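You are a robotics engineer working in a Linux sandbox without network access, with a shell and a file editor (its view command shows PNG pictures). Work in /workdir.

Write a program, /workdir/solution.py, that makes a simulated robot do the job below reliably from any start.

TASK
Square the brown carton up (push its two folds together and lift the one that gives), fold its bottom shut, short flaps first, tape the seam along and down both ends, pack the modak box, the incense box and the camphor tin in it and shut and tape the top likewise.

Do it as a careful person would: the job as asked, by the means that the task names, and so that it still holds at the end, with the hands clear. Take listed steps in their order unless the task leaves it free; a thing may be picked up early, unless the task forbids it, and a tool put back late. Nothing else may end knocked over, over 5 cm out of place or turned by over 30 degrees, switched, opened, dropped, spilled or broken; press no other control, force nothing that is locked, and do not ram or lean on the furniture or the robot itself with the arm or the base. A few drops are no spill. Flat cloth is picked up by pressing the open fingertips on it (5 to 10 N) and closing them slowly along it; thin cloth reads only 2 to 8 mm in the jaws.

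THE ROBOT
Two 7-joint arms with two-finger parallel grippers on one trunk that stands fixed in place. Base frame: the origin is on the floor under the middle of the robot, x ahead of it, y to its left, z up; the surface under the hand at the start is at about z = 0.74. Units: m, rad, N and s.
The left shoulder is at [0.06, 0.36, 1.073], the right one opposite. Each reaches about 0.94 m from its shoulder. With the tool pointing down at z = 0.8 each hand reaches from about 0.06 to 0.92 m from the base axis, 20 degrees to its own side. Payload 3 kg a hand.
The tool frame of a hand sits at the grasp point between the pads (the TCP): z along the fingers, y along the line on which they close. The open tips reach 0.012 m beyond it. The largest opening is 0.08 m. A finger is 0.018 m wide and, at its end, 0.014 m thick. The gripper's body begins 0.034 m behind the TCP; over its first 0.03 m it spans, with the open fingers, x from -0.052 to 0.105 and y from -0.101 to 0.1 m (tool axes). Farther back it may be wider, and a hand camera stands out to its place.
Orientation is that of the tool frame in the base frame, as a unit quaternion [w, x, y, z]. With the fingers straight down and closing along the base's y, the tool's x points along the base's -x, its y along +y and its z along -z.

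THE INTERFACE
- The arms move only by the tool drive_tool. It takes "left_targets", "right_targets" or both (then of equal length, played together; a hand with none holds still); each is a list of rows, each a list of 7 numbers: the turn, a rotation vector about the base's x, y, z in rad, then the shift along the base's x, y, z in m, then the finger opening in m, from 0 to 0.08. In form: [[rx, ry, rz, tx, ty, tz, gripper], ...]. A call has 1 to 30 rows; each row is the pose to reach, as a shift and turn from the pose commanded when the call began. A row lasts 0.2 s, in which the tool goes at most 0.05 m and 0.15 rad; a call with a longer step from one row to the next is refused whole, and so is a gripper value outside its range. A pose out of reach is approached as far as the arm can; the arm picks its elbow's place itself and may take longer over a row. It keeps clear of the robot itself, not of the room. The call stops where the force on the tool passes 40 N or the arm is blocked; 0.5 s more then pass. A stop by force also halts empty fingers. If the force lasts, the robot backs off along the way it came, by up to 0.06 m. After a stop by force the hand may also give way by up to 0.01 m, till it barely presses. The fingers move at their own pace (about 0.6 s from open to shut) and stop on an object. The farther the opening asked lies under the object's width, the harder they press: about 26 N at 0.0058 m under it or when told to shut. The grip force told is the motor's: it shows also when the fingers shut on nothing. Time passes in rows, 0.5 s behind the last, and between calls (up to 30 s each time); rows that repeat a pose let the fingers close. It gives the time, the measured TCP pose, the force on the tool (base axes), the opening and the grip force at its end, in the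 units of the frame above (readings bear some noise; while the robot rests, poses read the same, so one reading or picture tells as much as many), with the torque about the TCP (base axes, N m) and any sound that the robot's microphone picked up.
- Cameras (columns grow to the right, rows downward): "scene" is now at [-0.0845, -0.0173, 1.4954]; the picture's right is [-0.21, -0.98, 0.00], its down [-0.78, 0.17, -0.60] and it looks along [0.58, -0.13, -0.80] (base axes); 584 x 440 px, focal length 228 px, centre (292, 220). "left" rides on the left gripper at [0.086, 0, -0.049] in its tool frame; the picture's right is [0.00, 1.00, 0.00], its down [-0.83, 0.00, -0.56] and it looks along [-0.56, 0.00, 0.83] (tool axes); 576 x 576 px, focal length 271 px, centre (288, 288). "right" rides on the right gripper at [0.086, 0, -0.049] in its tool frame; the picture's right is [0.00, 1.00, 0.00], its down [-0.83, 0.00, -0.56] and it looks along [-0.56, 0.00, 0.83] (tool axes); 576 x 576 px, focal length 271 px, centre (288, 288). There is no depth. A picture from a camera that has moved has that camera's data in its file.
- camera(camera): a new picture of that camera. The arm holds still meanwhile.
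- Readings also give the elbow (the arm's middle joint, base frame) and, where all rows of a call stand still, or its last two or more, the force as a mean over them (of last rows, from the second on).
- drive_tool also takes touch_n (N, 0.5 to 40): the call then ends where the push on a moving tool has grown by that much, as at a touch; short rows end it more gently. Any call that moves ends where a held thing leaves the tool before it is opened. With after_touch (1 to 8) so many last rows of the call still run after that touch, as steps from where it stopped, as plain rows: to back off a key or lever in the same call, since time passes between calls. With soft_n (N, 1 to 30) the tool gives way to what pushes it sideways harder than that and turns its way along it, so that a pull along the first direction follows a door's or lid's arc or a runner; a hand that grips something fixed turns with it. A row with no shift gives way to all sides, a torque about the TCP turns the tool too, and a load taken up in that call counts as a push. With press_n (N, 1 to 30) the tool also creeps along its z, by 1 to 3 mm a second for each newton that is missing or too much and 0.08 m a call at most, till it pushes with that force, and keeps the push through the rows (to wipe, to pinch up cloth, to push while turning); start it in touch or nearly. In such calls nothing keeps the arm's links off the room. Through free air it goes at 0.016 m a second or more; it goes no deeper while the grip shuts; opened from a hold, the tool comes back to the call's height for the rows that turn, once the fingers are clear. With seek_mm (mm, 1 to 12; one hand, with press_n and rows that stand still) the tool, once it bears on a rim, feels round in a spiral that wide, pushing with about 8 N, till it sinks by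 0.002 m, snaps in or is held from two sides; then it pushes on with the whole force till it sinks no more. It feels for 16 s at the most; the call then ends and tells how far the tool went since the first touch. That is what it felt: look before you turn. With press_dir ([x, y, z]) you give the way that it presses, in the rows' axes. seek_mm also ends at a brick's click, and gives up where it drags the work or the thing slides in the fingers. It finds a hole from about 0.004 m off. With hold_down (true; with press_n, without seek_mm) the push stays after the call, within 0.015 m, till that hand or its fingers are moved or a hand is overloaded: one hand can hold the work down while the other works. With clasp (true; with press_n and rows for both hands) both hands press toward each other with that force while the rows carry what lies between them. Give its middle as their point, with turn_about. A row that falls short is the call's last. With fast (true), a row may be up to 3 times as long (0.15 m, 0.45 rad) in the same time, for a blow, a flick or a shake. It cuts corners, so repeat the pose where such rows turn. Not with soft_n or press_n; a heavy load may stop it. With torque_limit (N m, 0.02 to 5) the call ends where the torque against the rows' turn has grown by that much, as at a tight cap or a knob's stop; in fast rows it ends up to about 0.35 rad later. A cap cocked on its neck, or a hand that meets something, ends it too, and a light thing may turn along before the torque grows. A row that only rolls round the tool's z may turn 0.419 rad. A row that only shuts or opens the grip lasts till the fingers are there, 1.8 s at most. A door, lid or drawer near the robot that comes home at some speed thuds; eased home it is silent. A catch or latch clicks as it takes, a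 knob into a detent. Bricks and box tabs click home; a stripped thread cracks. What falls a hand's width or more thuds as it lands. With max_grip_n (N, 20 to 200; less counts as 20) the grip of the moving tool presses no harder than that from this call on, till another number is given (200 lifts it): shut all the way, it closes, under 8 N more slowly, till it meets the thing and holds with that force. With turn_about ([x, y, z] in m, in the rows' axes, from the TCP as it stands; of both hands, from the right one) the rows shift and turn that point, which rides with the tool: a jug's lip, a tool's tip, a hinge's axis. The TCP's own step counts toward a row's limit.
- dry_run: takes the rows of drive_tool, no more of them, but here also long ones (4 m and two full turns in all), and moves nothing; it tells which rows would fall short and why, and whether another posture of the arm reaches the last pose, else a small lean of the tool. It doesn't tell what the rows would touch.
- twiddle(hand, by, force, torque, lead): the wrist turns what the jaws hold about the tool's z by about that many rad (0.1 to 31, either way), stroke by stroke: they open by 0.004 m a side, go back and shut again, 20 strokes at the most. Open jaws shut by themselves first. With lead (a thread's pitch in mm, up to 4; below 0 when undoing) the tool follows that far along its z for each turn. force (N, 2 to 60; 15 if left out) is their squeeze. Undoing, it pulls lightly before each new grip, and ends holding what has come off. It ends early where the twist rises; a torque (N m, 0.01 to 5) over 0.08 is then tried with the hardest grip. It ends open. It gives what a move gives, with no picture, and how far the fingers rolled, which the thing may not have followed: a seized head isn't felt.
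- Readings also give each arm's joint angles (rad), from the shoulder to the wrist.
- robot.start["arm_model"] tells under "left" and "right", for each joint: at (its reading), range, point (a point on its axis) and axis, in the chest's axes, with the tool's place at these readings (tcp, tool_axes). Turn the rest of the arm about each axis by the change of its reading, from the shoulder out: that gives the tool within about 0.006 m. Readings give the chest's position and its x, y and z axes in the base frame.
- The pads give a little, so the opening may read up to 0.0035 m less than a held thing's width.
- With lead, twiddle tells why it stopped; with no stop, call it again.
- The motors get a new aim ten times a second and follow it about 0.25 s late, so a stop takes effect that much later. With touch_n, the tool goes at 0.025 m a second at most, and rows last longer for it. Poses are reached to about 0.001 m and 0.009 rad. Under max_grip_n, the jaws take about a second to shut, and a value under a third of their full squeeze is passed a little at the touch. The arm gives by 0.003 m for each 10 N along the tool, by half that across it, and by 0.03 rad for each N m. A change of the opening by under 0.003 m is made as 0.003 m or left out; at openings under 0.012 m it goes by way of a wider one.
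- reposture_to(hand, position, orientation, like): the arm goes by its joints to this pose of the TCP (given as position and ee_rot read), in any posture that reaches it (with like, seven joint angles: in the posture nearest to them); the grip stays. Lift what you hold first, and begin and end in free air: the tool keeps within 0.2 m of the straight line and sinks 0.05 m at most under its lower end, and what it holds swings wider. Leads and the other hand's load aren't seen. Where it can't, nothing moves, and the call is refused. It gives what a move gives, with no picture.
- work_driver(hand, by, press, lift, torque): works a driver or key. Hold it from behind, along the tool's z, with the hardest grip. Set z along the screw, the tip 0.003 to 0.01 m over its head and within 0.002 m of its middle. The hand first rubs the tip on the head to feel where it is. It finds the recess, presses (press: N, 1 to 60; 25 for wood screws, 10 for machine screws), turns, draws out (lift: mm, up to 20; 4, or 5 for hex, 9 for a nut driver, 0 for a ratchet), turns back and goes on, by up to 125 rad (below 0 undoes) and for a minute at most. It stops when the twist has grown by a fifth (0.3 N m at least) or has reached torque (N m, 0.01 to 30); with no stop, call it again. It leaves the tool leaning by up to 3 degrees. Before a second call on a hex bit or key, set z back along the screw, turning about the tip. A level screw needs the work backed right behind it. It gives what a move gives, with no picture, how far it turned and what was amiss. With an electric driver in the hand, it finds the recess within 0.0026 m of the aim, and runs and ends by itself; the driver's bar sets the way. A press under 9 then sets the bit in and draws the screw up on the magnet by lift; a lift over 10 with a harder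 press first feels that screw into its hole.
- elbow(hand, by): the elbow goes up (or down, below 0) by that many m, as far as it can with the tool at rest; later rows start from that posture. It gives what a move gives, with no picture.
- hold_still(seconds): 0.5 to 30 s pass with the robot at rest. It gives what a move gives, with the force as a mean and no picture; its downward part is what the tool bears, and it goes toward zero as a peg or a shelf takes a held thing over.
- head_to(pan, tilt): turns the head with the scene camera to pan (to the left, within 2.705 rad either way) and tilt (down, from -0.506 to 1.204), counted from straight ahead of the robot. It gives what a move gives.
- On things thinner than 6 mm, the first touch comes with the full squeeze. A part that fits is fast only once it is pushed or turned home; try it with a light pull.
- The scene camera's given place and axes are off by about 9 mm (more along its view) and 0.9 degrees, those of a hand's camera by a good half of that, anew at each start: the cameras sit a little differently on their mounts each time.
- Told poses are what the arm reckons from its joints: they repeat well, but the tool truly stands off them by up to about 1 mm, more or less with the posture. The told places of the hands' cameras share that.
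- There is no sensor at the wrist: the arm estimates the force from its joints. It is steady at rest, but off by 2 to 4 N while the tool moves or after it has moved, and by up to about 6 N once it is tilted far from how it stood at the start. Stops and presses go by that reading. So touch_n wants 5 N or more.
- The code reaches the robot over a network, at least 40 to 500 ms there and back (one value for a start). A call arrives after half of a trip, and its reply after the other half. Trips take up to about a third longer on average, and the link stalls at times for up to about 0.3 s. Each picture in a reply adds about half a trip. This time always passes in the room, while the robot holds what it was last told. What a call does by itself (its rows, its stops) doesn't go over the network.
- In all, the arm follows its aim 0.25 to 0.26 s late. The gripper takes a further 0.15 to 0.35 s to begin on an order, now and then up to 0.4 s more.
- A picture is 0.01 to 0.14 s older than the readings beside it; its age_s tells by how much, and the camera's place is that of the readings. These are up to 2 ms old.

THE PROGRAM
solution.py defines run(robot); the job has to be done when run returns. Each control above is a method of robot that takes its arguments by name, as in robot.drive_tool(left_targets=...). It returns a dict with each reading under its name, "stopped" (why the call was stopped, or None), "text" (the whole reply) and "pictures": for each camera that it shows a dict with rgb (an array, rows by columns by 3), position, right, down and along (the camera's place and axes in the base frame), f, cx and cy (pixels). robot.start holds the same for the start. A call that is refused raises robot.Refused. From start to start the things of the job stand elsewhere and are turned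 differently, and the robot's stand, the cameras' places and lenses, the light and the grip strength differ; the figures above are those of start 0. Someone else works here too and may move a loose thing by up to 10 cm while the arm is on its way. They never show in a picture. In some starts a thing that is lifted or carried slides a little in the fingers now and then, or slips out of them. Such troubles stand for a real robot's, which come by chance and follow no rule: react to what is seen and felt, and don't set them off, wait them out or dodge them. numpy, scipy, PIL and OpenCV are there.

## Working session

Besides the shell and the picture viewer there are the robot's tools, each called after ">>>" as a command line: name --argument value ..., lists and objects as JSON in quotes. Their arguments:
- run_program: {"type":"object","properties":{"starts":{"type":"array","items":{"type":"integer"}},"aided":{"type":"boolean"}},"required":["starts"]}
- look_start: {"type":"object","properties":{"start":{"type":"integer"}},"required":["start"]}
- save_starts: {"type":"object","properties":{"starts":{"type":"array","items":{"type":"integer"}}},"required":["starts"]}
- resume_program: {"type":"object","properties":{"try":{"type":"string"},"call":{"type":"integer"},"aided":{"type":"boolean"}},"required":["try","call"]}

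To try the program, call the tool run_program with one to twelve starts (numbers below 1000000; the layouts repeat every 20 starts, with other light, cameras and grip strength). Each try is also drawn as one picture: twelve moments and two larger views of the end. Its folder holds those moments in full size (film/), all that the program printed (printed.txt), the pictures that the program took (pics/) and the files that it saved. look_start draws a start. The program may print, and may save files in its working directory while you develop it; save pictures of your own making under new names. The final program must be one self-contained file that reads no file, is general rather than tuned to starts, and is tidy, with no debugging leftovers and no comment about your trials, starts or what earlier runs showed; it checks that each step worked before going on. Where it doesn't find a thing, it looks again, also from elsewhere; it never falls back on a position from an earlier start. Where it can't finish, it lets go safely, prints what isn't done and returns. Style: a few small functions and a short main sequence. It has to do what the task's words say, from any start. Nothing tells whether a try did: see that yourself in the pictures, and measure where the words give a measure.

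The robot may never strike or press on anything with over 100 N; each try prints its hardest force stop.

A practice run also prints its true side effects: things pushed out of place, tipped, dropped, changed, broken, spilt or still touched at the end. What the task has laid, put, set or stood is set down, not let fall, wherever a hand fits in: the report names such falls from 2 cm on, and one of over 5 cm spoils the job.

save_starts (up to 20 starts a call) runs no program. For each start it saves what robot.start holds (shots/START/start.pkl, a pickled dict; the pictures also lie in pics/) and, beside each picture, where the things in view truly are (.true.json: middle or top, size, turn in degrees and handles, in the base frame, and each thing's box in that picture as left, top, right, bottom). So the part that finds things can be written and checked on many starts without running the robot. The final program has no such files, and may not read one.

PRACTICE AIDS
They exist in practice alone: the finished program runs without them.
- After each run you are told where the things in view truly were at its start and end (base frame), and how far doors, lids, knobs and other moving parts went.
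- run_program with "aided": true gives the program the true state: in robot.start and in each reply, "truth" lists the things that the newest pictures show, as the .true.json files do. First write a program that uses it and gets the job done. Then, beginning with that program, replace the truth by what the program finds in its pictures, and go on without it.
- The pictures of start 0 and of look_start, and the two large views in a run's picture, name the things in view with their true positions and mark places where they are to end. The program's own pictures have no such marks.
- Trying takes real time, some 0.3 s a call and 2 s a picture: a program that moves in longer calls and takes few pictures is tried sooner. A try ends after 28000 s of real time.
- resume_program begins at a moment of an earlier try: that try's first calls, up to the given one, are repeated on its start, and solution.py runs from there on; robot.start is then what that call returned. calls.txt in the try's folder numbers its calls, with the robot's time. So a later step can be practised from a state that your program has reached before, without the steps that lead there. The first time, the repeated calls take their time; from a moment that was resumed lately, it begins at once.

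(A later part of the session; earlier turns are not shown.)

```bash
cd /workdir/dev; sed -n '/^fold_shor/,/^fold_long/p' ../runs/077_start64/log.txt | head -42 | sed -E 's/\(0\.[0-9]+,-0[^)]*\)//; s/ T-?[0-9.]+//g; s/ w0\.([0-9]{3})[0-9]/ w\1/g' | tr '\n' ' ' | sed -E 's/ +\. \[/\n[/g; s/ q \[[^]]*\]/ Q/g; s/ +/ /g' | cut -c1-190; grep -E "see 3[0-4][0-9]|held 3[0-4]|PRINT" ../runs/077_start50/log.txt | cut -c1-100; grep -E "^   . \[32[0-7]\]" ../runs/077_start50/log.txt | cut -c1-75
```

```text
fold_shor 97-101 F7/4
[102] l [ 0.416 -0.075 1.053] F[-1. -1. 1.] w014 r [ 0.423 -0.395 1.053] F[-3. 0. 1.] w014 lbf=53 rbf=55 rw=89 Q [-0.08 -0.39 -0.32 2.56 0.58 1.31 -0.63]
[103] l [ 0.416 -0.075 1.053] F[-1. -1. 1.] w014 r [ 0.423 -0.395 1.053] F[-3. 0. 1.] w014 lbf=53 rbf=55 rw=89 Q [-0.08 -0.39 -0.32 2.56 0.58 1.31 -0.63]
[106] l [ 0.437 -0.084 1.14 ] F[-1. 0. 1.] w080 r [ 0.443 -0.384 1.14 ] F[-1. 2. -0.] w080 lbf=53 rbf=55 rw=89 Q [ 0.12 -0.56 -0.16 2.43 -0.09 1.26 -1.58] box 109 0.439 -0.231 1.5 top0.167 a
[110] l [ 0.363 -0.095 0.957] F[-1. -2. 4.] w050 r [ 0.468 -0.23 1.028] F[-3. 1. 1.] w080 lbf=53 rbf=55 rw=89 Q [ 0.52 -0.35 -0.2 2.58 -0.13 0.83 -2.76]
[111] l [ 0.364 -0.145 0.957] F[-0. -3. 3.] w050 r [ 0.469 -0.23 0.911] F[1. 0. 7.] w079 lbf=96 rbf=100 rw=88 Q [ 0.53 -0.09 -0.22 2.68 -0.1 0.46 -2.78]
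[112] l [ 0.363 -0.145 0.957] F[-2. -2. 3.] w003 r [ 0.469 -0.23 0.911] F[1. 0. 7.] w079 lbf=96 rbf=100 rw=88 Q [ 0.53 -0.09 -0.22 2.69 -0.1 0.46 -2.77]
[113] l [ 0.394 -0.144 0.949] F[-1. -2. 3.] w003 r [ 0.469 -0.23 0.911] F[0. 0. 6.] w080 fbf=34 lbf=96 rbf=100 rw=88 Q [ 0.53 -0.09 -0.22 2.69 -0.1 0.46 -2.77]
[114] l [ 0.409 -0.144 0.932] F[ 0. -2. 7.] w003 r [ 0.473 -0.23 0.917] F[-3. 0. 3.] w080 fbf=60 lbf=90 rbf=90 rw=89 Q [ 0.53 -0.1 -0.23 2.67 -0.1 0.49 -2.78]
[115] l [ 0.409 -0.144 0.932] F[ 0. -3. 6.] w003 r [ 0.413 -0.256 0.95 ] F[-3. 2. 7.] w079 fbf=60 lbf=88 rbf=87 rw=89 Q [ 0.39 -0.44 -0.14 2.95 -0.33 0.38 -2.62]
[116] l [ 0.409 -0.144 0.936] F[-1. 0. 16.] w011 r [ 0.413 -0.256 0.95 ] F[-1. 2. 6.] w080 fbf=60 lbf=88 rbf=87 rw=89 Q [ 0.39 -0.43 -0.14 2.96 -0.33 0.37 -2.62]
[117] l [ 0.408 -0.104 0.931] F[-0. -3. 2.] w014 r [ 0.413 -0.256 0.949] F[-1. 3. 3.] w080 fbf=60 lbf=88 rbf=87 rw=89 Q [ 0.39 -0.43 -0.15 2.96 -0.33 0.37 -2.62]
[118] l [ 0.406 -0.104 0.927] F[-2. -6. -8.] w016 r [ 0.412 -0.256 0.935] F[ 1. -6. 31.] w080 fbf=72 ftf=4 lbf=89 rbf=88 Q [ 0.36 -0.39 -0.12 2.98 -0.37 0.28 -2.58]
[119] l [ 0.406 -0.104 0.927] F[-3. -5. -7.] w015 r [ 0.411 -0.256 0.936] F[ 3. -5. 25.] w080 fbf=72 ftf=4 lbf=89 rbf=88 Q [ 0.36 -0.39 -0.13 2.98 -0.37 0.29 -2.58]
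[120] l [ 0.406 -0.104 0.928] F[-3. -2. -7.] w015 r [ 0.41 -0.256 0.937] F[ 3. -4. 21.] w080 fbf=72 ftf=4 lbf=89 rbf=88 Q [ 0.36 -0.39 -0.13 2.98 -0.36 0.3 -2.58]
[121] l [ 0.406 -0.104 0.928] F[-3. -2. -5.] w015 r [ 0.41 -0.256 0.937] F[ 2. -4. 18.] w080 fbf=71 ftf=4 lbf=89 rbf=88 Q [ 0.37 -0.4 -0.13 2.98 -0.36 0.3 -2.59]
[122] l [ 0.545 -0.067 0.939] F[-1. -2. 2.] w000 r [ 0.408 -0.256 0.93 ] F[-3. 2. 4.] w080 fbf=80 lbf=89 rbf=89 rw=88 Q [ 0.38 -0.38 -0.14 2.98 -0.35 0.29 -2.6 ]
[123] l [ 0.473 -0.145 0.92 ] F[ 1. -3. 13.] w000 r [ 0.407 -0.256 0.929] F[-4. 0. 3.] w080 bbf=87 fbf=81 lbf=89 rbf=90 Q [ 0.38 -0.38 -0.14 2.98 -0.35 0.29 -2.6 ]
[124] l [ 0.505 -0.078 0.979] F[-1. -2. 3.] w000 r [ 0.408 -0.256 0.93 ] F[-3. -0. 3.] w080 bbf=43 fbf=80 lbf=89 rbf=88 Q [ 0.38 -0.38 -0.14 2.98 -0.35 0.29 -2.6 ]
[125] l [ 0.505 -0.079 0.979] F[-1. -2. 3.] w000 r [ 0.384 -0.257 0.997] F[-1. 1. -1.] w080 bbf=42 fbf=46 lbf=88 rbf=88 Q [ 0.5 -0.62 -0.2 2.88 -0.2 0.8 -2.7 ]
[126] l [ 0.434 -0.024 1.065] F[-0. -1. 2.] w000 r [ 0.443 -0.331 1.067] F[-1. 2. -1.] w080 bbf=42 fbf=46 lbf=88 rbf=88 Q [ 0.12 -0.5 -0.04 2.58 -0.02 1.07 -1.5 ] 
  held 300 incense box [1. 0. 5.] w0.0439
  see 317 green1 0.554 0.120 -91.3 q1.00 err 3 -3 0
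  see 319 green1 0.552 0.121 -88.9 q1.00 err 1 -2 0
  see 321 green1 0.553 0.121 -88.7 q1.00 err 2 -2 0
PRINT 326 Mishap: the camphor tin is not in the hand
  see 338 green1 0.491 0.167 -90.8 q1.00 err 5 -2 0
  see 340 green1 0.488 0.167 -81.5 q1.00 err 2 -2 0
  see 342 green1 0.489 0.167 -87.8 q1.00 err 3 -2 0
  held 346 camphor tin [ 2.  0. 21.] w0.0473
PRINT 472 The carton is packed and taped.
   . [320] l [0.552 0.121 0.83 ] F[ 0. -1. -1.] T0.37 w0.0799 r [ 0.42 -0.5
   . [322] l [0.553 0.121 0.811] F[-0. -0.  0.] T0.20 w0.0619 r [ 0.42 -0.5
   . [323] l [0.553 0.121 0.811] F[ 0. -0.  0.] T0.17 w0.0619 r [ 0.42 -0.5
   . [324] l [0.553 0.121 0.777] F[-0. -1. -1.] T0.30 w0.0619 r [ 0.42 -0.5
   . [325] l [0.553 0.121 0.778] F[-0. -1. -1.] T0.27 w0.0000 r [ 0.42 -0.5
   . [326] l [0.552 0.121 1.001] F[-0. -0. -2.] T0.19 w0.0000 r [ 0.42 -0.5
   . [327] l [0.552 0.121 1.001] F[-0. -0. -1.] T0.23 w0.0139 r [ 0.42 -0.5
```

```bash
cd /workdir/dev; ls; wc -l core.py see.py eyes.py job.py; cat core.py
```

```text
_part.py
_probe.py
build.sh
caps.py
col.py
core.py
ct.py
dbg.py
e1.py
e10.py
e11.py
e12.py
e13.py
e14.py
e15.py
e16.py
e17.py
e18.py
e19.py
e2.py
e20.py
e21.py
e22.py
e3.py
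e4.py
e5.py
e6.py
e7.py
e8.py
e9.py
ep.py
eyes.py
eyes0.py
gd.py
geo.py
gn.py
gv.py
job.py
k2.py
k3.py
k4.py
k5.py
k6.py
kin.py
lay2.py
layouts.py
lg.sh
lib.py
m1.py
m2.py
m3.py
m4.py
m5.py
m6.py
m7.py
m8.py
m9.py
mock.py
mont.py
part.sh
qt.sh
rp.py
rp1.py
rp2.py
rp3.py
sc.py
see.py
sm.sh
tail.py
teyes.py
tg.py
tl.sh
tr.sh
vc.py
vd.py
vs.py
vt.py
x1.py
  185 core.py
  157 see.py
  142 eyes.py
  483 job.py
  967 total
"""Erect a flat carton, tape its bottom, pack three goods in it and tape its top."""
from contextlib import suppress

import cv2
import numpy as np
from scipy.optimize import least_squares
from scipy.spatial.transform import Rotation

X, Y, Z = np.eye(3)
HANDS = ("left", "right")
TABLE = 0.74
TIP = np.array([0, 0, 0.0107])      # the fingertips' end in the tool frame
OPEN, SHUT = 0.08, 0.0
CLEAR = 0.29                        # fingertips this far over the table pass over everything

# The carton: half lengths of its walls, and heights over the table.
LONG, SHORT, SKIN, FLAP = 0.1015, 0.072, 0.0018, 0.07
FLAT_TOP, UPTURNED_TOP, UPRIGHT_TOP = 0.013, 0.167, 0.098
TAPING_YAW = -33                    # the heading at which the right arm can run the whole seam


class Trouble(Exception):
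    """A step did not work out."""


class OutOfReach(Trouble):
    """An arm got only near a pose."""


def vec(*values):
    return np.array(values, float)


def sin(degrees):
    return np.sin(np.radians(degrees))


def cos(degrees):
    return np.cos(np.radians(degrees))


def rot(axis, degrees):
    return Rotation.from_rotvec(axis * np.radians(degrees)).as_matrix()


def rotvec(matrix):
    return Rotation.from_matrix(matrix).as_rotvec()


def down(yaw):
    """Fingers straight down; at yaw 0 they close along y and the camera is toward -x."""
    return rot(Z, yaw) @ np.diag([-1.0, 1.0, -1.0])


class Place:
    """A frame with an upright z: a thing's middle, its heading and a reference height."""

    def __init__(self, x, y, yaw=0.0, z=TABLE):
        self.x, self.y, self.yaw, self.z = x, y, yaw, z
        self.origin, self.axes = vec(x, y, z), rot(Z, yaw)

    def raised(self, height):
        return Place(self.x, self.y, self.yaw, self.z + height)

    def turned(self, degrees):
        return Place(self.x, self.y, self.yaw + degrees, self.z)

    def toward(self, other, share):
        mix = (1 - share) * vec(self.x, self.y, self.yaw) + share * vec(other.x, other.y, other.yaw)
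        return Place(*mix, self.z)

    def gap(self, other):
        return np.hypot(self.x - other.x, self.y - other.y)

    def point(self, x, y, h):
        return self.origin + self.axes @ vec(x, y, h)

    def tool(self, x, y, h, turn, grip=None):
        """The hand's pose with its grasp point there."""
        return self.point(x, y, h), self.axes @ turn, grip

    def tip(self, x, y, h, turn, grip=None):
        """The hand's pose with its fingertips there."""
        return self.point(x, y, h) - self.axes @ turn @ TIP, self.axes @ turn, grip


REST = {"left": (vec(0.42, 0.20, 1.08), down(-60), [0.5, -0.48, -0.07, 2.53, -0.03, 1.09, -0.6]),
        "right": (vec(0.42, -0.52, 1.08), down(60), [-0.1, -0.5, -0.25, 2.52, -0.15, 1.1, -1.3])}


class Rig:
    """The robot, moved by absolute poses."""

    def __init__(self, robot):
        self.robot, self.now = robot, robot.start
        self.aim = {hand: [*self.pose(hand), min(OPEN, max(SHUT, self.width(hand)))] for hand in HANDS}

    def pose(self, hand):
        w, x, y, z = self.now[hand + "_ee_rot"]
        return vec(*self.now[hand + "_position"]), Rotation.from_quat([x, y, z, w]).as_matrix()

    def force(self, hand):
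        return vec(*self.now[hand + "_contact_force"])

    def torque(self, hand):
        return vec(*self.now[hand + "_ft_torque"])

    def width(self, hand):
        return self.now[hand + "_gripper_width"]

    def holds(self, hand):
        """Whether the fingers press on something thicker than card."""
        return self.now[hand + "_grasp_force"] > 5 and self.width(hand) > 0.015

    def rows(self, paths, step, about):
        """Cut the hands' waypoints into rows that are played together."""
        rows, last = {hand: [] for hand in paths}, {hand: self.aim[hand] for hand in paths}
        for i in range(max(map(len, paths.values()))):
            goal = {hand: [old if new is None else new for old, new in zip(last[hand], path[min(i, len(path) - 1)])]
                    for hand, path in paths.items()}
            turn = {hand: rotvec(goal[hand][1] @ last[hand][1].T) for hand in paths}
            count = max(max(np.linalg.norm(goal[hand][0] - last[hand][0]) / step,
                            np.linalg.norm(turn[hand]) / 0.12, 1) for hand in paths)
            for share in np.linspace(0, 1, int(np.ceil(count)) + 1)[1:]:
                for hand in paths:
                    (p0, r0, _), (p1, r1, grip) = last[hand], goal[hand]
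                    r = Rotation.from_rotvec(share * turn[hand]).as_matrix() @ r0
                    rows[hand].append([(1 - share) * (p0 + r0 @ about) + share * (p1 + r1 @ about) - r @ about, r, grip])
            last = goal
        return rows

    def move(self, step=0.04, about=TIP, **paths):
        """Take the named hands through (position, orientation, opening) waypoints; None keeps a value.

        The point `about` of the tool goes in straight lines.
        """
        rows = self.rows({hand: path if isinstance(path, list) else [path] for hand, path in paths.items()}, step, about)
        for first in range(0, len(next(iter(rows.values()))), 30):
            batch = {hand: rows[hand][first:first + 30] for hand in rows}
            order = {hand + "_targets": [[*rotvec(r @ self.aim[hand][1].T).tolist(), *(p - self.aim[hand][0]).tolist(), float(grip)]
                                         for p, r, grip in batch[hand]] for hand in rows}
            self.now = self.robot.drive_tool(**order)
            self.aim.update({hand: batch[hand][-1] for hand in rows})
            self.check()

    def check(self):
        """Raise if the last move fell short."""
        if self.now["stopped"] or "out of reach" in self.now["text"]:
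            self.aim = {hand: [*self.pose(hand), self.aim[hand][2]] for hand in HANDS}
            raise Trouble(self.now["stopped"]) if self.now["stopped"] else OutOfReach("a pose is out of reach")

    def grip(self, **openings):
        self.move(**{hand: (None, None, opening) for hand, opening in openings.items()})

    def lift(self, step=0.04, **shifts):
        self.move(step, **{hand: (self.aim[hand][0] + shift, None, None) for hand, shift in shifts.items()})

    def rest(self, *hands):
        """Rise, then go to the waiting places in the arms' usual postures."""
        hands = hands or HANDS
        with suppress(OutOfReach):
            self.lift(**{hand: Z * max(0, TABLE + CLEAR + 0.02 - self.aim[hand][0][2]) for hand in hands})
        for hand in hands:
            self.reposture(hand, *REST[hand])

    def reposture(self, hand, position, turn, joints):
        """Go to a pose through free air and arrive with about those joint angles."""
        x, y, z, w = Rotation.from_matrix(turn).as_quat().tolist()
        try:
            self.now = self.robot.reposture_to(hand=hand, position=position.tolist(), orientation=[w, x, y, z], like=joints)
            self.aim[hand][:2] = position, turn
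            self.check()
        except self.robot.Refused:
            self.move(**{hand: (position, turn, None)})

    def bear(self, **newtons):
        """Trim the named hands' heights until they press down with about those forces."""
        for _ in range(8):
            excess = {hand: self.force(hand)[2] - push for hand, push in newtons.items()}
            if max(map(abs, excess.values())) < 3:
                return
            self.lift(**{hand: Z * np.clip(e * 0.0003, -0.004, 0.004) for hand, e in excess.items()})
        raise Trouble("the hand finds nothing to press on")
```

```bash
cd /workdir/dev; sed -n 1,420p job.py
```

```text
def slide(rig, start, goal, top):
    """Press both hands on the carton's top and slide it over the table."""
    skew = min(-min(start.yaw, goal.yaw), 45 - max(start.yaw, goal.yaw), 45)

    def both(share, h, span=0.083):
        place = start.toward(goal, share).turned(skew)
        return {"left": place.tip(0, span, h, rot(X, -10) @ down(-90), SHUT),
                "right": place.tip(0, -span, h, rot(X, 10) @ down(90), SHUT)}

    rig.move(**both(0, max(0.2, top + 0.1), 0.11))
    rig.move(**both(0, top + 0.05))
    rig.move(0.008, **both(0, top + 0.006))
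    rig.move(0.002, **both(0, top + 0.001))
    rig.bear(left=10, right=10)
    sunk = {hand: rig.aim[hand][0] - both(0, top)[hand][0] for hand in HANDS}
    way = [both(share, top) for share in np.linspace(0, 1, 13)[1:]]
    rig.move(0.008, **{hand: [(w[hand][0] + sunk[hand], w[hand][1], None) for w in way] for hand in HANDS})
    rig.move(0.015, **both(1, top + 0.06))


def square_up(rig, flat):
    """Push the two folds together and lift the right one until the walls stand square."""
    def poses(angle, squeeze):
        wall = vec(0, -cos(angle), sin(angle))
        heel = vec(0, 0.03 + 0.14 * cos(angle), 0.004)
        fold = heel - 0.2 * Y + 0.14 * wall
        right = fold + vec(0, squeeze - 0.009 - 0.0035 * sin(angle), 0.005 - 0.012 * np.clip((angle - 30) / 50, 0, 1))
        lean = rot(X, -np.clip(0.7 * (angle - 35), 0, 40)) @ down(-90)
        left = (heel + wall * 0.032 * np.clip((angle - 35) / 55, 0, 1) / sin(angle)
                + vec(0, sin(angle), cos(angle)) * 0.0035 * min(1, angle / 35)
                - vec(0, squeeze, 0.002) - lean @ vec(-0.009, 0, 0.012))
        return flat.tool(*left, lean, 0.05), flat.tool(*right, down(90), 0.05)

    def play(path, step=0.006):
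        left, right = zip(*(poses(*point) for point in path))
        rig.move(step, left=list(left), right=list(right))

    for h, step in ((CLEAR, 0.04), (0.07, 0.04), (0.014, 0.015)):
        rig.move(step, left=flat.tool(0, 0.191, h, down(-90), 0.05), right=flat.tool(0, -0.191, h, down(90), 0.05))
    squeeze = 0.005
    for _ in range(4):
        play([(2, squeeze)])
        push = (rig.force("left") - rig.force("right")) @ flat.axes[:, 1] / 2
        if push > 23:
            break
        squeeze += min(0.005, (27 - push) * 0.0004)
    else:
        raise Trouble("the carton's folds do not bear on the fingers")
    play([(angle, squeeze * np.clip(1.5 - angle / 20, 0.09, 1)) for angle in (3, 4, 5, 6, 8, *range(10, 87, 4))])
    play([(angle, 0) for angle in range(80, 39, -8)] + [(38, -0.012)])
    rig.lift(left=0.2 * Z + 0.02 * Y, right=0.15 * Z)


def stand_upturned(rig, lying, spot):
    """Take the opened carton by its upper bottom flap and stand it on the spot, bottom up."""
    edge = vec(-0.049, 0.153 - 0.141 * cos(lying.angle), 0.011 + 0.141 * sin(lying.angle))

    def turn(pitch):
        return rot(Y, pitch - 90) @ rot(X, -np.clip((-0.13 - spot.y) * 170, 0, 26)) @ down(-90)

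    def at_flap(back, h):
        return lying.tool(*(edge + h * Z - rot(Y, 30) @ X * 0.058 - turn(30)[:, 2] * back), turn(30), OPEN)

    rig.rest("right")
    rig.move(left=[lying.tool(-0.1, 0.13, 0.3, turn(60), OPEN), at_flap(0.06, 0.044), at_flap(0.05, -0.006)])
    rig.move(0.015, left=at_flap(0, -0.006))
    rig.move(left=[(None, None, 0.04), (*at_flap(0, 0)[:2], 0.02), (None, None, SHUT)])
    rig.grip(left=SHUT)
    check_card(rig, "left")
    rig.move(0.02, left=[at_flap(0, 0.04)[:2] + (None,), lying.tool(-0.06, 0.053, 0.23, turn(55)), spot.tool(0.05, 0.022, 0.28, turn(90))])
    rig.move(0.008, left=spot.tool(0.05, 0.022, 0.229, turn(90)))
    rig.grip(left=0.04)
    rig.move(0.02, left=(rig.aim["left"][0] - 0.06 * turn(90)[:, 2], None, None))


def check_card(rig, *hands):
    for hand in hands:
        if not 0.0015 < rig.width(hand) < 0.009:
            raise Trouble(f"the {hand} hand has no flap between its fingers")


def set_square(rig, box):
    """Shear the standing carton well past square by two of its flaps, so that it springs back to square."""
    def pinch(side, angle, h=0.228, grip=None):
        turn = rot(X, -30 * side) @ down(-90 * side)
        return box.tool(side * SHORT * sin(angle), side * (0.081 - SHORT * cos(angle)), h, turn, grip)

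    def play(step, angles, *how):
        rig.move(step, left=[pinch(1, a, *how) for a in angles], right=[pinch(-1, a, *how) for a in angles])

    beyond = 142 if box.angle < 75 else 142 + (90 - box.angle) if box.angle < 90 else 44
    play(0.04, [box.angle], 0.28, 0.05)
    play(0.01, [box.angle])
    rig.grip(left=SHUT, right=SHUT)
    check_card(rig, *HANDS)
    play(0.006, np.linspace(box.angle, beyond, 13)[1:], 0.232)
    play(0.006, np.linspace(beyond, 90 + (beyond - 90) / 13, 7)[1:], 0.232)
    rig.grip(left=0.04, right=0.04)
    rig.lift(left=vec(0, 0.03, 0.08), right=vec(0, -0.03, 0.08))


def fold_short_flaps(rig, top):
    """Fold both short flaps in at once, so that the pushes cancel."""
    def pose(side, reach, h):
        return top.tool(-0.02, side * reach, h - 0.004, rot(X, -42 * side) @ down(0), SHUT)

    def play(step, *points):
        rig.move(step, left=[pose(1, *point) for point in points], right=[pose(-1, *point) for point in points])

    angles = np.linspace(0, 102, 8)
    play(0.04, (0.14, 0.14), (0.128, 0.05))
    play(0.01, *((0.1 - r * sin(a) + 0.014 * cos(a), r * cos(a) + 0.014 * sin(a))
                 for a, r in zip(angles, np.interp(angles, (30, 120), (0.045, 0.03)))))
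    play(0.015, (0.12, 0.07))
    play(0.04, (0.16, 0.15))


def fold_long_flaps(rig, top, standing):
    """The right hand holds down what is folded already; the left folds the near long flap, then the far one."""
    pushing, between = rot(X, -80) @ down(90), rot(X, -45) @ down(0)

    def hold(x, y, h, lean):
        return top.tip(x, y, h, rot(Y, -lean) @ down(180), OPEN)

    def pinch(angle, out=0.0, grip=None):
        return top.tool(-SHORT + 0.05 * sin(angle), 0.088 + out, 0.05 * cos(angle), rot(Y, angle) @ rot(X, -85) @ down(90), grip)

    def push(angle, r):
        return top.tip(SHORT - r * sin(angle) + 0.018 * cos(angle), 0.075, r * cos(angle) + 0.01 * sin(angle), pushing)

    rig.move(left=[top.tip(-0.04, 0.2, 0.16, between, 0.05), pinch(standing, 0.05)],
             right=[top.tip(0.03, -0.08, 0.14, down(90), OPEN), hold(0.03, 0, 0.11, 5)])
    rig.move(0.015, left=pinch(standing), right=hold(0.03, 0, -0.009, 5))
    rig.grip(left=SHUT)
    check_card(rig, "left")
    rig.move(0.01, left=[pinch(a) for a in np.linspace(standing, 35, 8)])
    rig.move(0.01, left=[pinch(45), pinch(55), pinch(62)], right=hold(0.035, 0, -0.001, 5))
    rig.move(0.015, right=[hold(0.035, -0.02, 0.055, 5), hold(-0.025, -0.025, 0.055, 15), hold(-0.025, -0.025, 0.03, 15)])
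    rig.grip(left=0.014)
    rig.move(0.01, left=pinch(62, 0.04))
    rig.move(0.006, right=hold(-0.03, -0.025, 0.004, 15))
    rig.bear(right=18)
    rig.move(left=[pinch(20, 0.06, SHUT), top.tip(0.11, 0.15, 0.03, pushing)])
    rig.move(0.01, left=[push(a, r) for a, r in ((-60, 0.045), (-30, 0.05), (0, 0.055), (15, 0.052), (30, 0.048),
                                                   (45, 0.044), (60, 0.04), (75, 0.037), (96, 0.035))])
    rig.move(0.015, left=[push(60, 0.04), push(30, 0.055), top.tip(0.07, 0.14, 0.07, pushing)])
    rig.move(0.015, right=[hold(-0.04, -0.025, 0.03, 15), hold(-0.055, -0.025, 0.08, 5)])
    rig.move(left=top.tip(0, 0.2, 0.15, between), right=top.tip(0, -0.1, 0.15, down(90)))


GUN_GRIP = rot(Y, -23) @ down(0)            # the hand in the gun's frame, whose x runs along the handle
ROLLER = vec(0.195, -0.034, 0)              # from the grasp point, in the gun's frame
ARMED = vec(0.46, -0.47, 1.06), down(10), [-0.42, -0.45, 0.15, 2.55, 0.07, 1.02, -0.5]     # where the stroke sets out from
STROKING = [-0.2, 0.15, 0.5, 1.85, 0.65, 2.05, 1.0]                                         # the arm's joints over the seam


def take_gun(rig, gun):
    rig.move(right=gun.tool(0, 0, 0.08, rot(Y, -8) @ down(0), 0.06))
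    rig.move(0.015, right=gun.tool(0, 0, 0.029, GUN_GRIP))
    rig.grip(right=SHUT)
    rig.move(0.02, right=[gun.tool(0.01, 0, 0.045, GUN_GRIP), gun.tool(0.07, 0, 0.12, GUN_GRIP), gun.tool(0.07, 0, 0.3, down(0))])
    if not rig.holds("right"):
        raise Trouble("the tape gun is not in the hand")
    if abs(rig.now["right_joint angles"][0]) > 1.2:     # the shoulder is wound up; it unwinds with the arm stretched out
        rig.move(right=(vec(0.68, gun.y, 1.08), None, None))
    rig.reposture("right", *ARMED)


def lay_gun(rig, gun):
    rig.move(right=[gun.tool(0.07, 0, 0.33, down(0)), gun.tool(0.07, 0, 0.12, GUN_GRIP), gun.tool(0.01, 0, 0.045, GUN_GRIP)])
    rig.move(0.006, right=gun.tool(0, 0, 0.03, GUN_GRIP))
    rig.grip(right=0.06)
    rig.move(right=[gun.tool(0, 0, 0.08, rot(Y, -8) @ down(0)), gun.tool(0.03, 0, 0.24, down(0))])


class Stroke:
    """The gun's roller over a carton's seam: s along it from the middle to the right, h over the top."""

    def __init__(self, rig, top):
        self.rig, self.top, self.offset = rig, top, np.zeros(3)

    def pose(self, s, h, tilt):
        """The hand's pose for the roller there; tilt leans the handle forward."""
        axes = rot(X, tilt) @ np.column_stack([-Z, Y, X])
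        return self.top.tool(*(vec(0, -s, h) + self.offset - axes @ ROLLER), axes @ GUN_GRIP)

    def roll(self, step, *points):
        self.rig.move(step, GUN_GRIP.T @ ROLLER, right=[self.pose(*point) for point in points])

    def load(self, inward):
        """The torque across the seam and the push against the inward way."""
        return vec(self.rig.torque("right") @ self.top.axes[:, 0], -self.rig.force("right") @ self.top.axes @ inward)

    def press(self, point, inward, twist):
        """From free air, shift the stroke inward until the card twists the hand by so much, bears it or pries its jaws.

        Gives the way by which the gun then yields in the jaws.
        """
        free, snug = self.load(inward), self.rig.width("right")
        self.offset -= 0.002 * inward
        for _ in range(20):
            self.roll(0.003, point)
            lack, pried = 1 - max((self.load(inward) - free) / (twist, 12)), self.rig.width("right") - snug
            if abs(lack) < 0.17 or pried > 0.001:
                return 10 * pried
            self.offset += inward * np.clip(lack * 0.005, -0.003, 0.003)
        raise Trouble("the roller does not find the carton")


def tape_seam(rig, top):
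    """Roll tape up the left end, along the seam and down the right end, and cut it there.

    The tilts keep the roller's push and the gun's weight from prying the jaws open.
    """
    stroke = Stroke(rig, top)
    astride, aside = rot(Z, -45) @ rot(Y, -30) @ down(0), rot(Y, -35) @ down(0)
    stroke.roll(0.03, (0.05, 0.12, 0), (-0.05, 0.14, -10))
    rig.reposture("right", *rig.aim["right"][:2], STROKING)
    rig.move(left=top.tip(-0.14, 0.08, 0.17, astride, OPEN))
    stroke.roll(0.03, (-0.14, 0.08, -15), (-0.145, -0.043, -15))
    rig.move(left=[top.tip(-0.05, -0.055, 0.12, astride), top.tip(0, -0.055, 0.06, astride)])
    rig.move(0.01, left=top.tip(0, -0.055, 0.001, astride))
    rig.bear(left=22)
    stroke.roll(0.005, (-0.125, -0.043, 5))
    yielded = stroke.press((-0.106, -0.043, 5), -Y, 1.1)
    stroke.roll(0.005, (-0.104, -0.03, 5), (-0.102, 0.002, 5))
    stroke.offset += yielded * Y
    stroke.roll(0.003, (-0.108, 0.027, 0), (-0.088, 0.027, -15), (-0.088, 0.02, -15))
    stroke.press((-0.088, 0.0105, -15), -Z, -0.5)
    stroke.roll(0.005, (-0.075, 0.0105, -15))
    rig.move(0.005, left=top.tip(0, -0.055, 0.03, astride))
    rig.move(0.01, left=[top.tip(-0.055, -0.02, 0.03, aside), top.tip(-0.055, -0.02, 0.004, aside)])
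    rig.bear(left=20)
    stroke.roll(0.008, (-0.05, 0.011, 10), (-0.01, 0.009, 46))
    stroke.roll(0.008, (0.1, 0.009, 46))
    stroke.roll(0.005, (0.115, 0.012, 46), (0.14, 0.022, 50), (0.14, -0.005, 80), (0.125, -0.005, 80))
    yielded = stroke.press((0.114, -0.005, 80), Y, -0.5)
    stroke.offset += yielded * Z
    stroke.roll(0.005, (0.1125, -0.04, 80))
    stroke.roll(0.005, (0.116, -0.034, 46))
    stroke.roll(0.005, (0.118, -0.032, 32))
    stroke.roll(0.005, (0.128, -0.028, 30), (0.16, -0.02, 25))
    stroke.roll(0.03, (0.18, 0.1, 10))
    rig.lift(0.02, left=0.06 * Z)
    rig.rest("left")


def turn_over(rig, box):
    """Clamp the carton by its ends, lift it, roll it half a turn and set it down."""
    def pose(side, roll, slope, h, gap, grip):
        turn = rot(Y, -roll) @ rot(X, -side * (90 - slope)) @ down(90 * side)
        return box.tip(0, side * (LONG + SKIN + gap + 0.0105 * abs(sin(slope))), h, turn, grip)

    def play(step, *stages):
        """Each stage: the roll, the left and right hands' slopes and heights, and their gap to the walls."""
        rig.move(step, left=[pose(1, 0, ls, lh, gap, SHUT) for _, ls, lh, _, _, gap in stages],
                 right=[pose(-1, roll, rs, rh, gap, 0.06) for roll, _, _, rs, rh, gap in stages])

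    rig.move(left=box.tip(0, 0.22, CLEAR, rot(X, -25) @ down(10)), right=box.tip(0, -0.2, CLEAR, rot(X, 25) @ down(-10)))
    play(0.04, (0, 45, 0.24, 45, 0.24, 0.07), (0, 25, 0.102, 12, 0.098, 0.018))
    gap = -0.004
    for _ in range(4):
        play(0.005, (0, 25, 0.102, 12, 0.098, gap))
        push = (rig.force("left") - rig.force("right")) @ box.axes[:, 1] / 2
        if push > 9:
            break
        gap -= (12 - push) * 0.0004
    else:
        raise Trouble("the carton's ends do not bear on the fingers")
    play(0.015, (0, 25, 0.184, 12, 0.18, gap), (0, 25, 0.175, 0, 0.18, gap))
    play(0.015, *((roll, 25, 0.175, 0, 0.18, gap) for roll in np.linspace(7.5, 180, 24)))
    play(0.015, (180, 13, 0.175, 0, 0.18, gap), (180, 13, 0.175, -53, 0.18, gap))
    play(0.012, (180, 13, 0.085, -53, 0.09, gap))
    play(0.004, (180, 13, 0.069, -53, 0.074, gap))
    play(0.015, (180, 13, 0.069, -53, 0.074, 0.003), (180, 20, 0.1, -50, 0.1, 0.015))
    play(0.03, (180, 45, 0.24, -50, 0.24, 0.07))


def spread_long_flaps(rig, top):
    """Bend both long flaps outward at once, to let the hand into the carton."""
    def pose(side, reach, h, aside=0.042):
        return top.tip(-side * reach, side * aside, h, rot(X, -20 * side) @ down(-90 * side), SHUT)

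    def arc(side):
        return [pose(side, SHORT + r * sin(a) - 0.014 * cos(a), r * cos(a) + 0.003 * sin(a))
                for a, r in ((-8, 0.055), (0, 0.055), (15, 0.055), (30, 0.052), (45, 0.048), (60, 0.044), (75, 0.04), (98, 0.04))]

    rig.move(left=[pose(1, 0.05, 0.17, 0.1), pose(1, 0.05, 0.1)], right=[pose(-1, 0.05, 0.17, 0.1), pose(-1, 0.05, 0.1)])
    rig.move(0.01, left=arc(1), right=arc(-1))
    rig.move(0.02, left=pose(1, 0.1, 0.08), right=pose(-1, 0.1, 0.08))
    rig.move(left=pose(1, 0.06, 0.17, 0.1), right=pose(-1, 0.06, 0.17, 0.1))


# Per thing: how deep it is gripped, and where along the carton it goes.
GOODS = {"modak box": (0.009, -0.043), "incense box": (0.02, -0.043), "camphor tin": (0.008, 0.043)}


def pack(rig, name, thing, box):
    """Take a thing by its top and lower it into the carton until the hand rests on the long flaps."""
    (_, width, height), (depth, along) = SIZES[name], GOODS[name]
    rig.move(left=thing.tip(0, 0, 0.06, down(0), width + 0.014))
    rig.grip(left=width + 0.014)
    rig.move(0.012, left=thing.tip(0, 0, height - depth, down(0)))
    rig.grip(left=SHUT)
    rig.move(left=thing.tip(0, 0, 0.25, down(0)))
    if abs(rig.width("left") - width) > 0.005:
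        raise Trouble(f"the {name} is not in the hand")
    turn = down(-90 if along < 0 else -250)
    rig.move(left=[box.tip(0, along / 2, 0.25, down(-90 if along < 0 else -170)), box.tip(0, along, 0.25, turn), box.tip(0, along, 0.12, turn)])
    rig.move(0.008, left=box.tip(0, along, 0.049, turn))
    rig.grip(left=width + 0.008)
    rig.move(0.02, left=box.tip(0, along, 0.25, turn))


def lay_out(places):
    """Where the carton is opened, stands and is taped, and where the gun waits: clear of all things and on the table."""
    corners = {name: np.concatenate(placed(KINDS[name][0], place.x, place.y, place.yaw)) for name, place in places.items()}
    near, far = min(points[:, 0].min() for points in corners.values()), corners["flat carton"][:, 0].max()
    left, right = min(corners[name][:, 1].min() for name in GOODS), corners["tape gun"][:, 1].max() + 0.022
    x, y = max(near + 0.1, np.clip(far - 0.12, 0.44, 0.46)), min(-0.12, max(left - 0.21, (left + right) / 2 - 0.02))
    gun = places["tape gun"]
    return (Place(max(x, 0.46), y), Place(x, y),
            Place(max(near + 0.05, np.clip(far - 0.2, 0.38, 0.42)), np.clip(y, -0.2, -0.17), TAPING_YAW),
            Place(gun.x, gun.y - np.clip(right - y + 0.26, 0, 0.04), gun.yaw))


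def closing(top, standing):
    """The carton's states from open to taped: the height of its top, its shear and its upper flaps' folds."""
    return [(top, 0, standing, standing, 0, 0), (top, 0, standing, standing, 53, 53), (top, 0, 50, standing, 88, 88),
            (top, 0, 50, 50, 88, 88), (top, 0, 90, 90, 90, 90)]


BOTTOM, TOP = closing(UPTURNED_TOP, 0), closing(UPRIGHT_TOP, -49)
ERECTING = [(FLAT_TOP, 2), (FLAT_TOP, 38), (UPTURNED_TOP, -52, 0, 0, 0, 0), BOTTOM[0]]
TURNING = [BOTTOM[4], (UPRIGHT_TOP, 0, 0, 0, 0, 0), TOP[0]]


class Job:
    """Each step judges the carton as last seen: it gives True when nothing is left to do, else it does the next thing."""

    def __init__(self, robot):
        self.rig = Rig(robot)
        self.eyes = Eyes(self.rig)
        self.box = self.expected = self.taken = self.taken_from = self.gun_home = None

    def complete(self, step, states, *arguments):
        """Act and look in turn until the step is done; after a mishap, go on from what is seen."""
        mishaps = 0
        for turn in range(12):
            try:
                if turn:
                    self.let_go()
                if turn and states:
                    self.box = self.expected = self.eyes.carton(self.expected, states)
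                if step(*arguments):
                    return
            except (Trouble, self.rig.robot.Refused) as trouble:
                print(f"Mishap: {trouble}")
                mishaps += 1
                if mishaps > 4:
                    break
        raise Trouble("it does not come right")

    def let_go(self):
        """Put back what the hands carry, open them and get them clear."""
        rig = self.rig
        if rig.holds("right"):
            with suppress(OutOfReach):
                rig.lift(0.01, left=0.1 * Z, right=0.1 * Z)
            rig.rest("left")
            lay_gun(rig, self.gun_spot)
        if rig.holds("left"):
            place, h = self.taken_from, SIZES[self.taken][2] - GOODS[self.taken][0]
            rig.lift(0.02, left=Z * max(0, TABLE + 0.26 - rig.aim["left"][0][2]))
            rig.move(left=[place.tip(0, 0, 0.25, down(-100)), place.tip(0, 0, 0.25, down(0)), place.tip(0, 0, 0.07, down(0))])
            rig.move(0.008, left=place.tip(0, 0, h + 0.002, down(0)))
        rig.grip(**{hand: min(OPEN, rig.width(hand) + 0.014) for hand in HANDS})
        rig.rest()

    def survey(self):
        self.rig.rest()
        self.eyes.calibrate()
        places = {name: self.eyes.find(name) for name in KINDS}
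        self.flat_spot, self.spot, self.taping_spot, self.gun_spot = lay_out(places)
        self.box = self.expected = self.eyes.carton(places["flat carton"], ERECTING[:1])
        return True

    def slide_to(self, goal):
        self.expected = goal
        slide(self.rig, self.box, goal, self.box.top)

    def fetch_gun(self):
        gun = self.eyes.close_in("right", "tape gun", 0.03, 0.12)
        self.gun_home = self.gun_home or gun
        take_gun(self.rig, gun)

    def erect(self):
        box = self.box
        if box.top != FLAT_TOP:
            if abs(box.angle - 90) < 4:
                return True
            set_square(self.rig, box)
        elif box.angle > 25:
            self.expected = self.spot
            stand_upturned(self.rig, box, self.spot)
        elif box.at(self.flat_spot):
            self.expected = Place(box.x, box.y - 0.035, box.yaw)
            square_up(self.rig, box)
        else:
            self.slide_to(self.flat_spot)

    def fold(self):
        box = self.box
        near, far, left, right = box.folds
        if min(near, far) > 30:
            return True
        if max(near, far) < 25 and min(left, right) < 30:
            fold_short_flaps(self.rig, box.raised(box.top))
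        else:
            fold_long_flaps(self.rig, box.raised(box.top), near)
```

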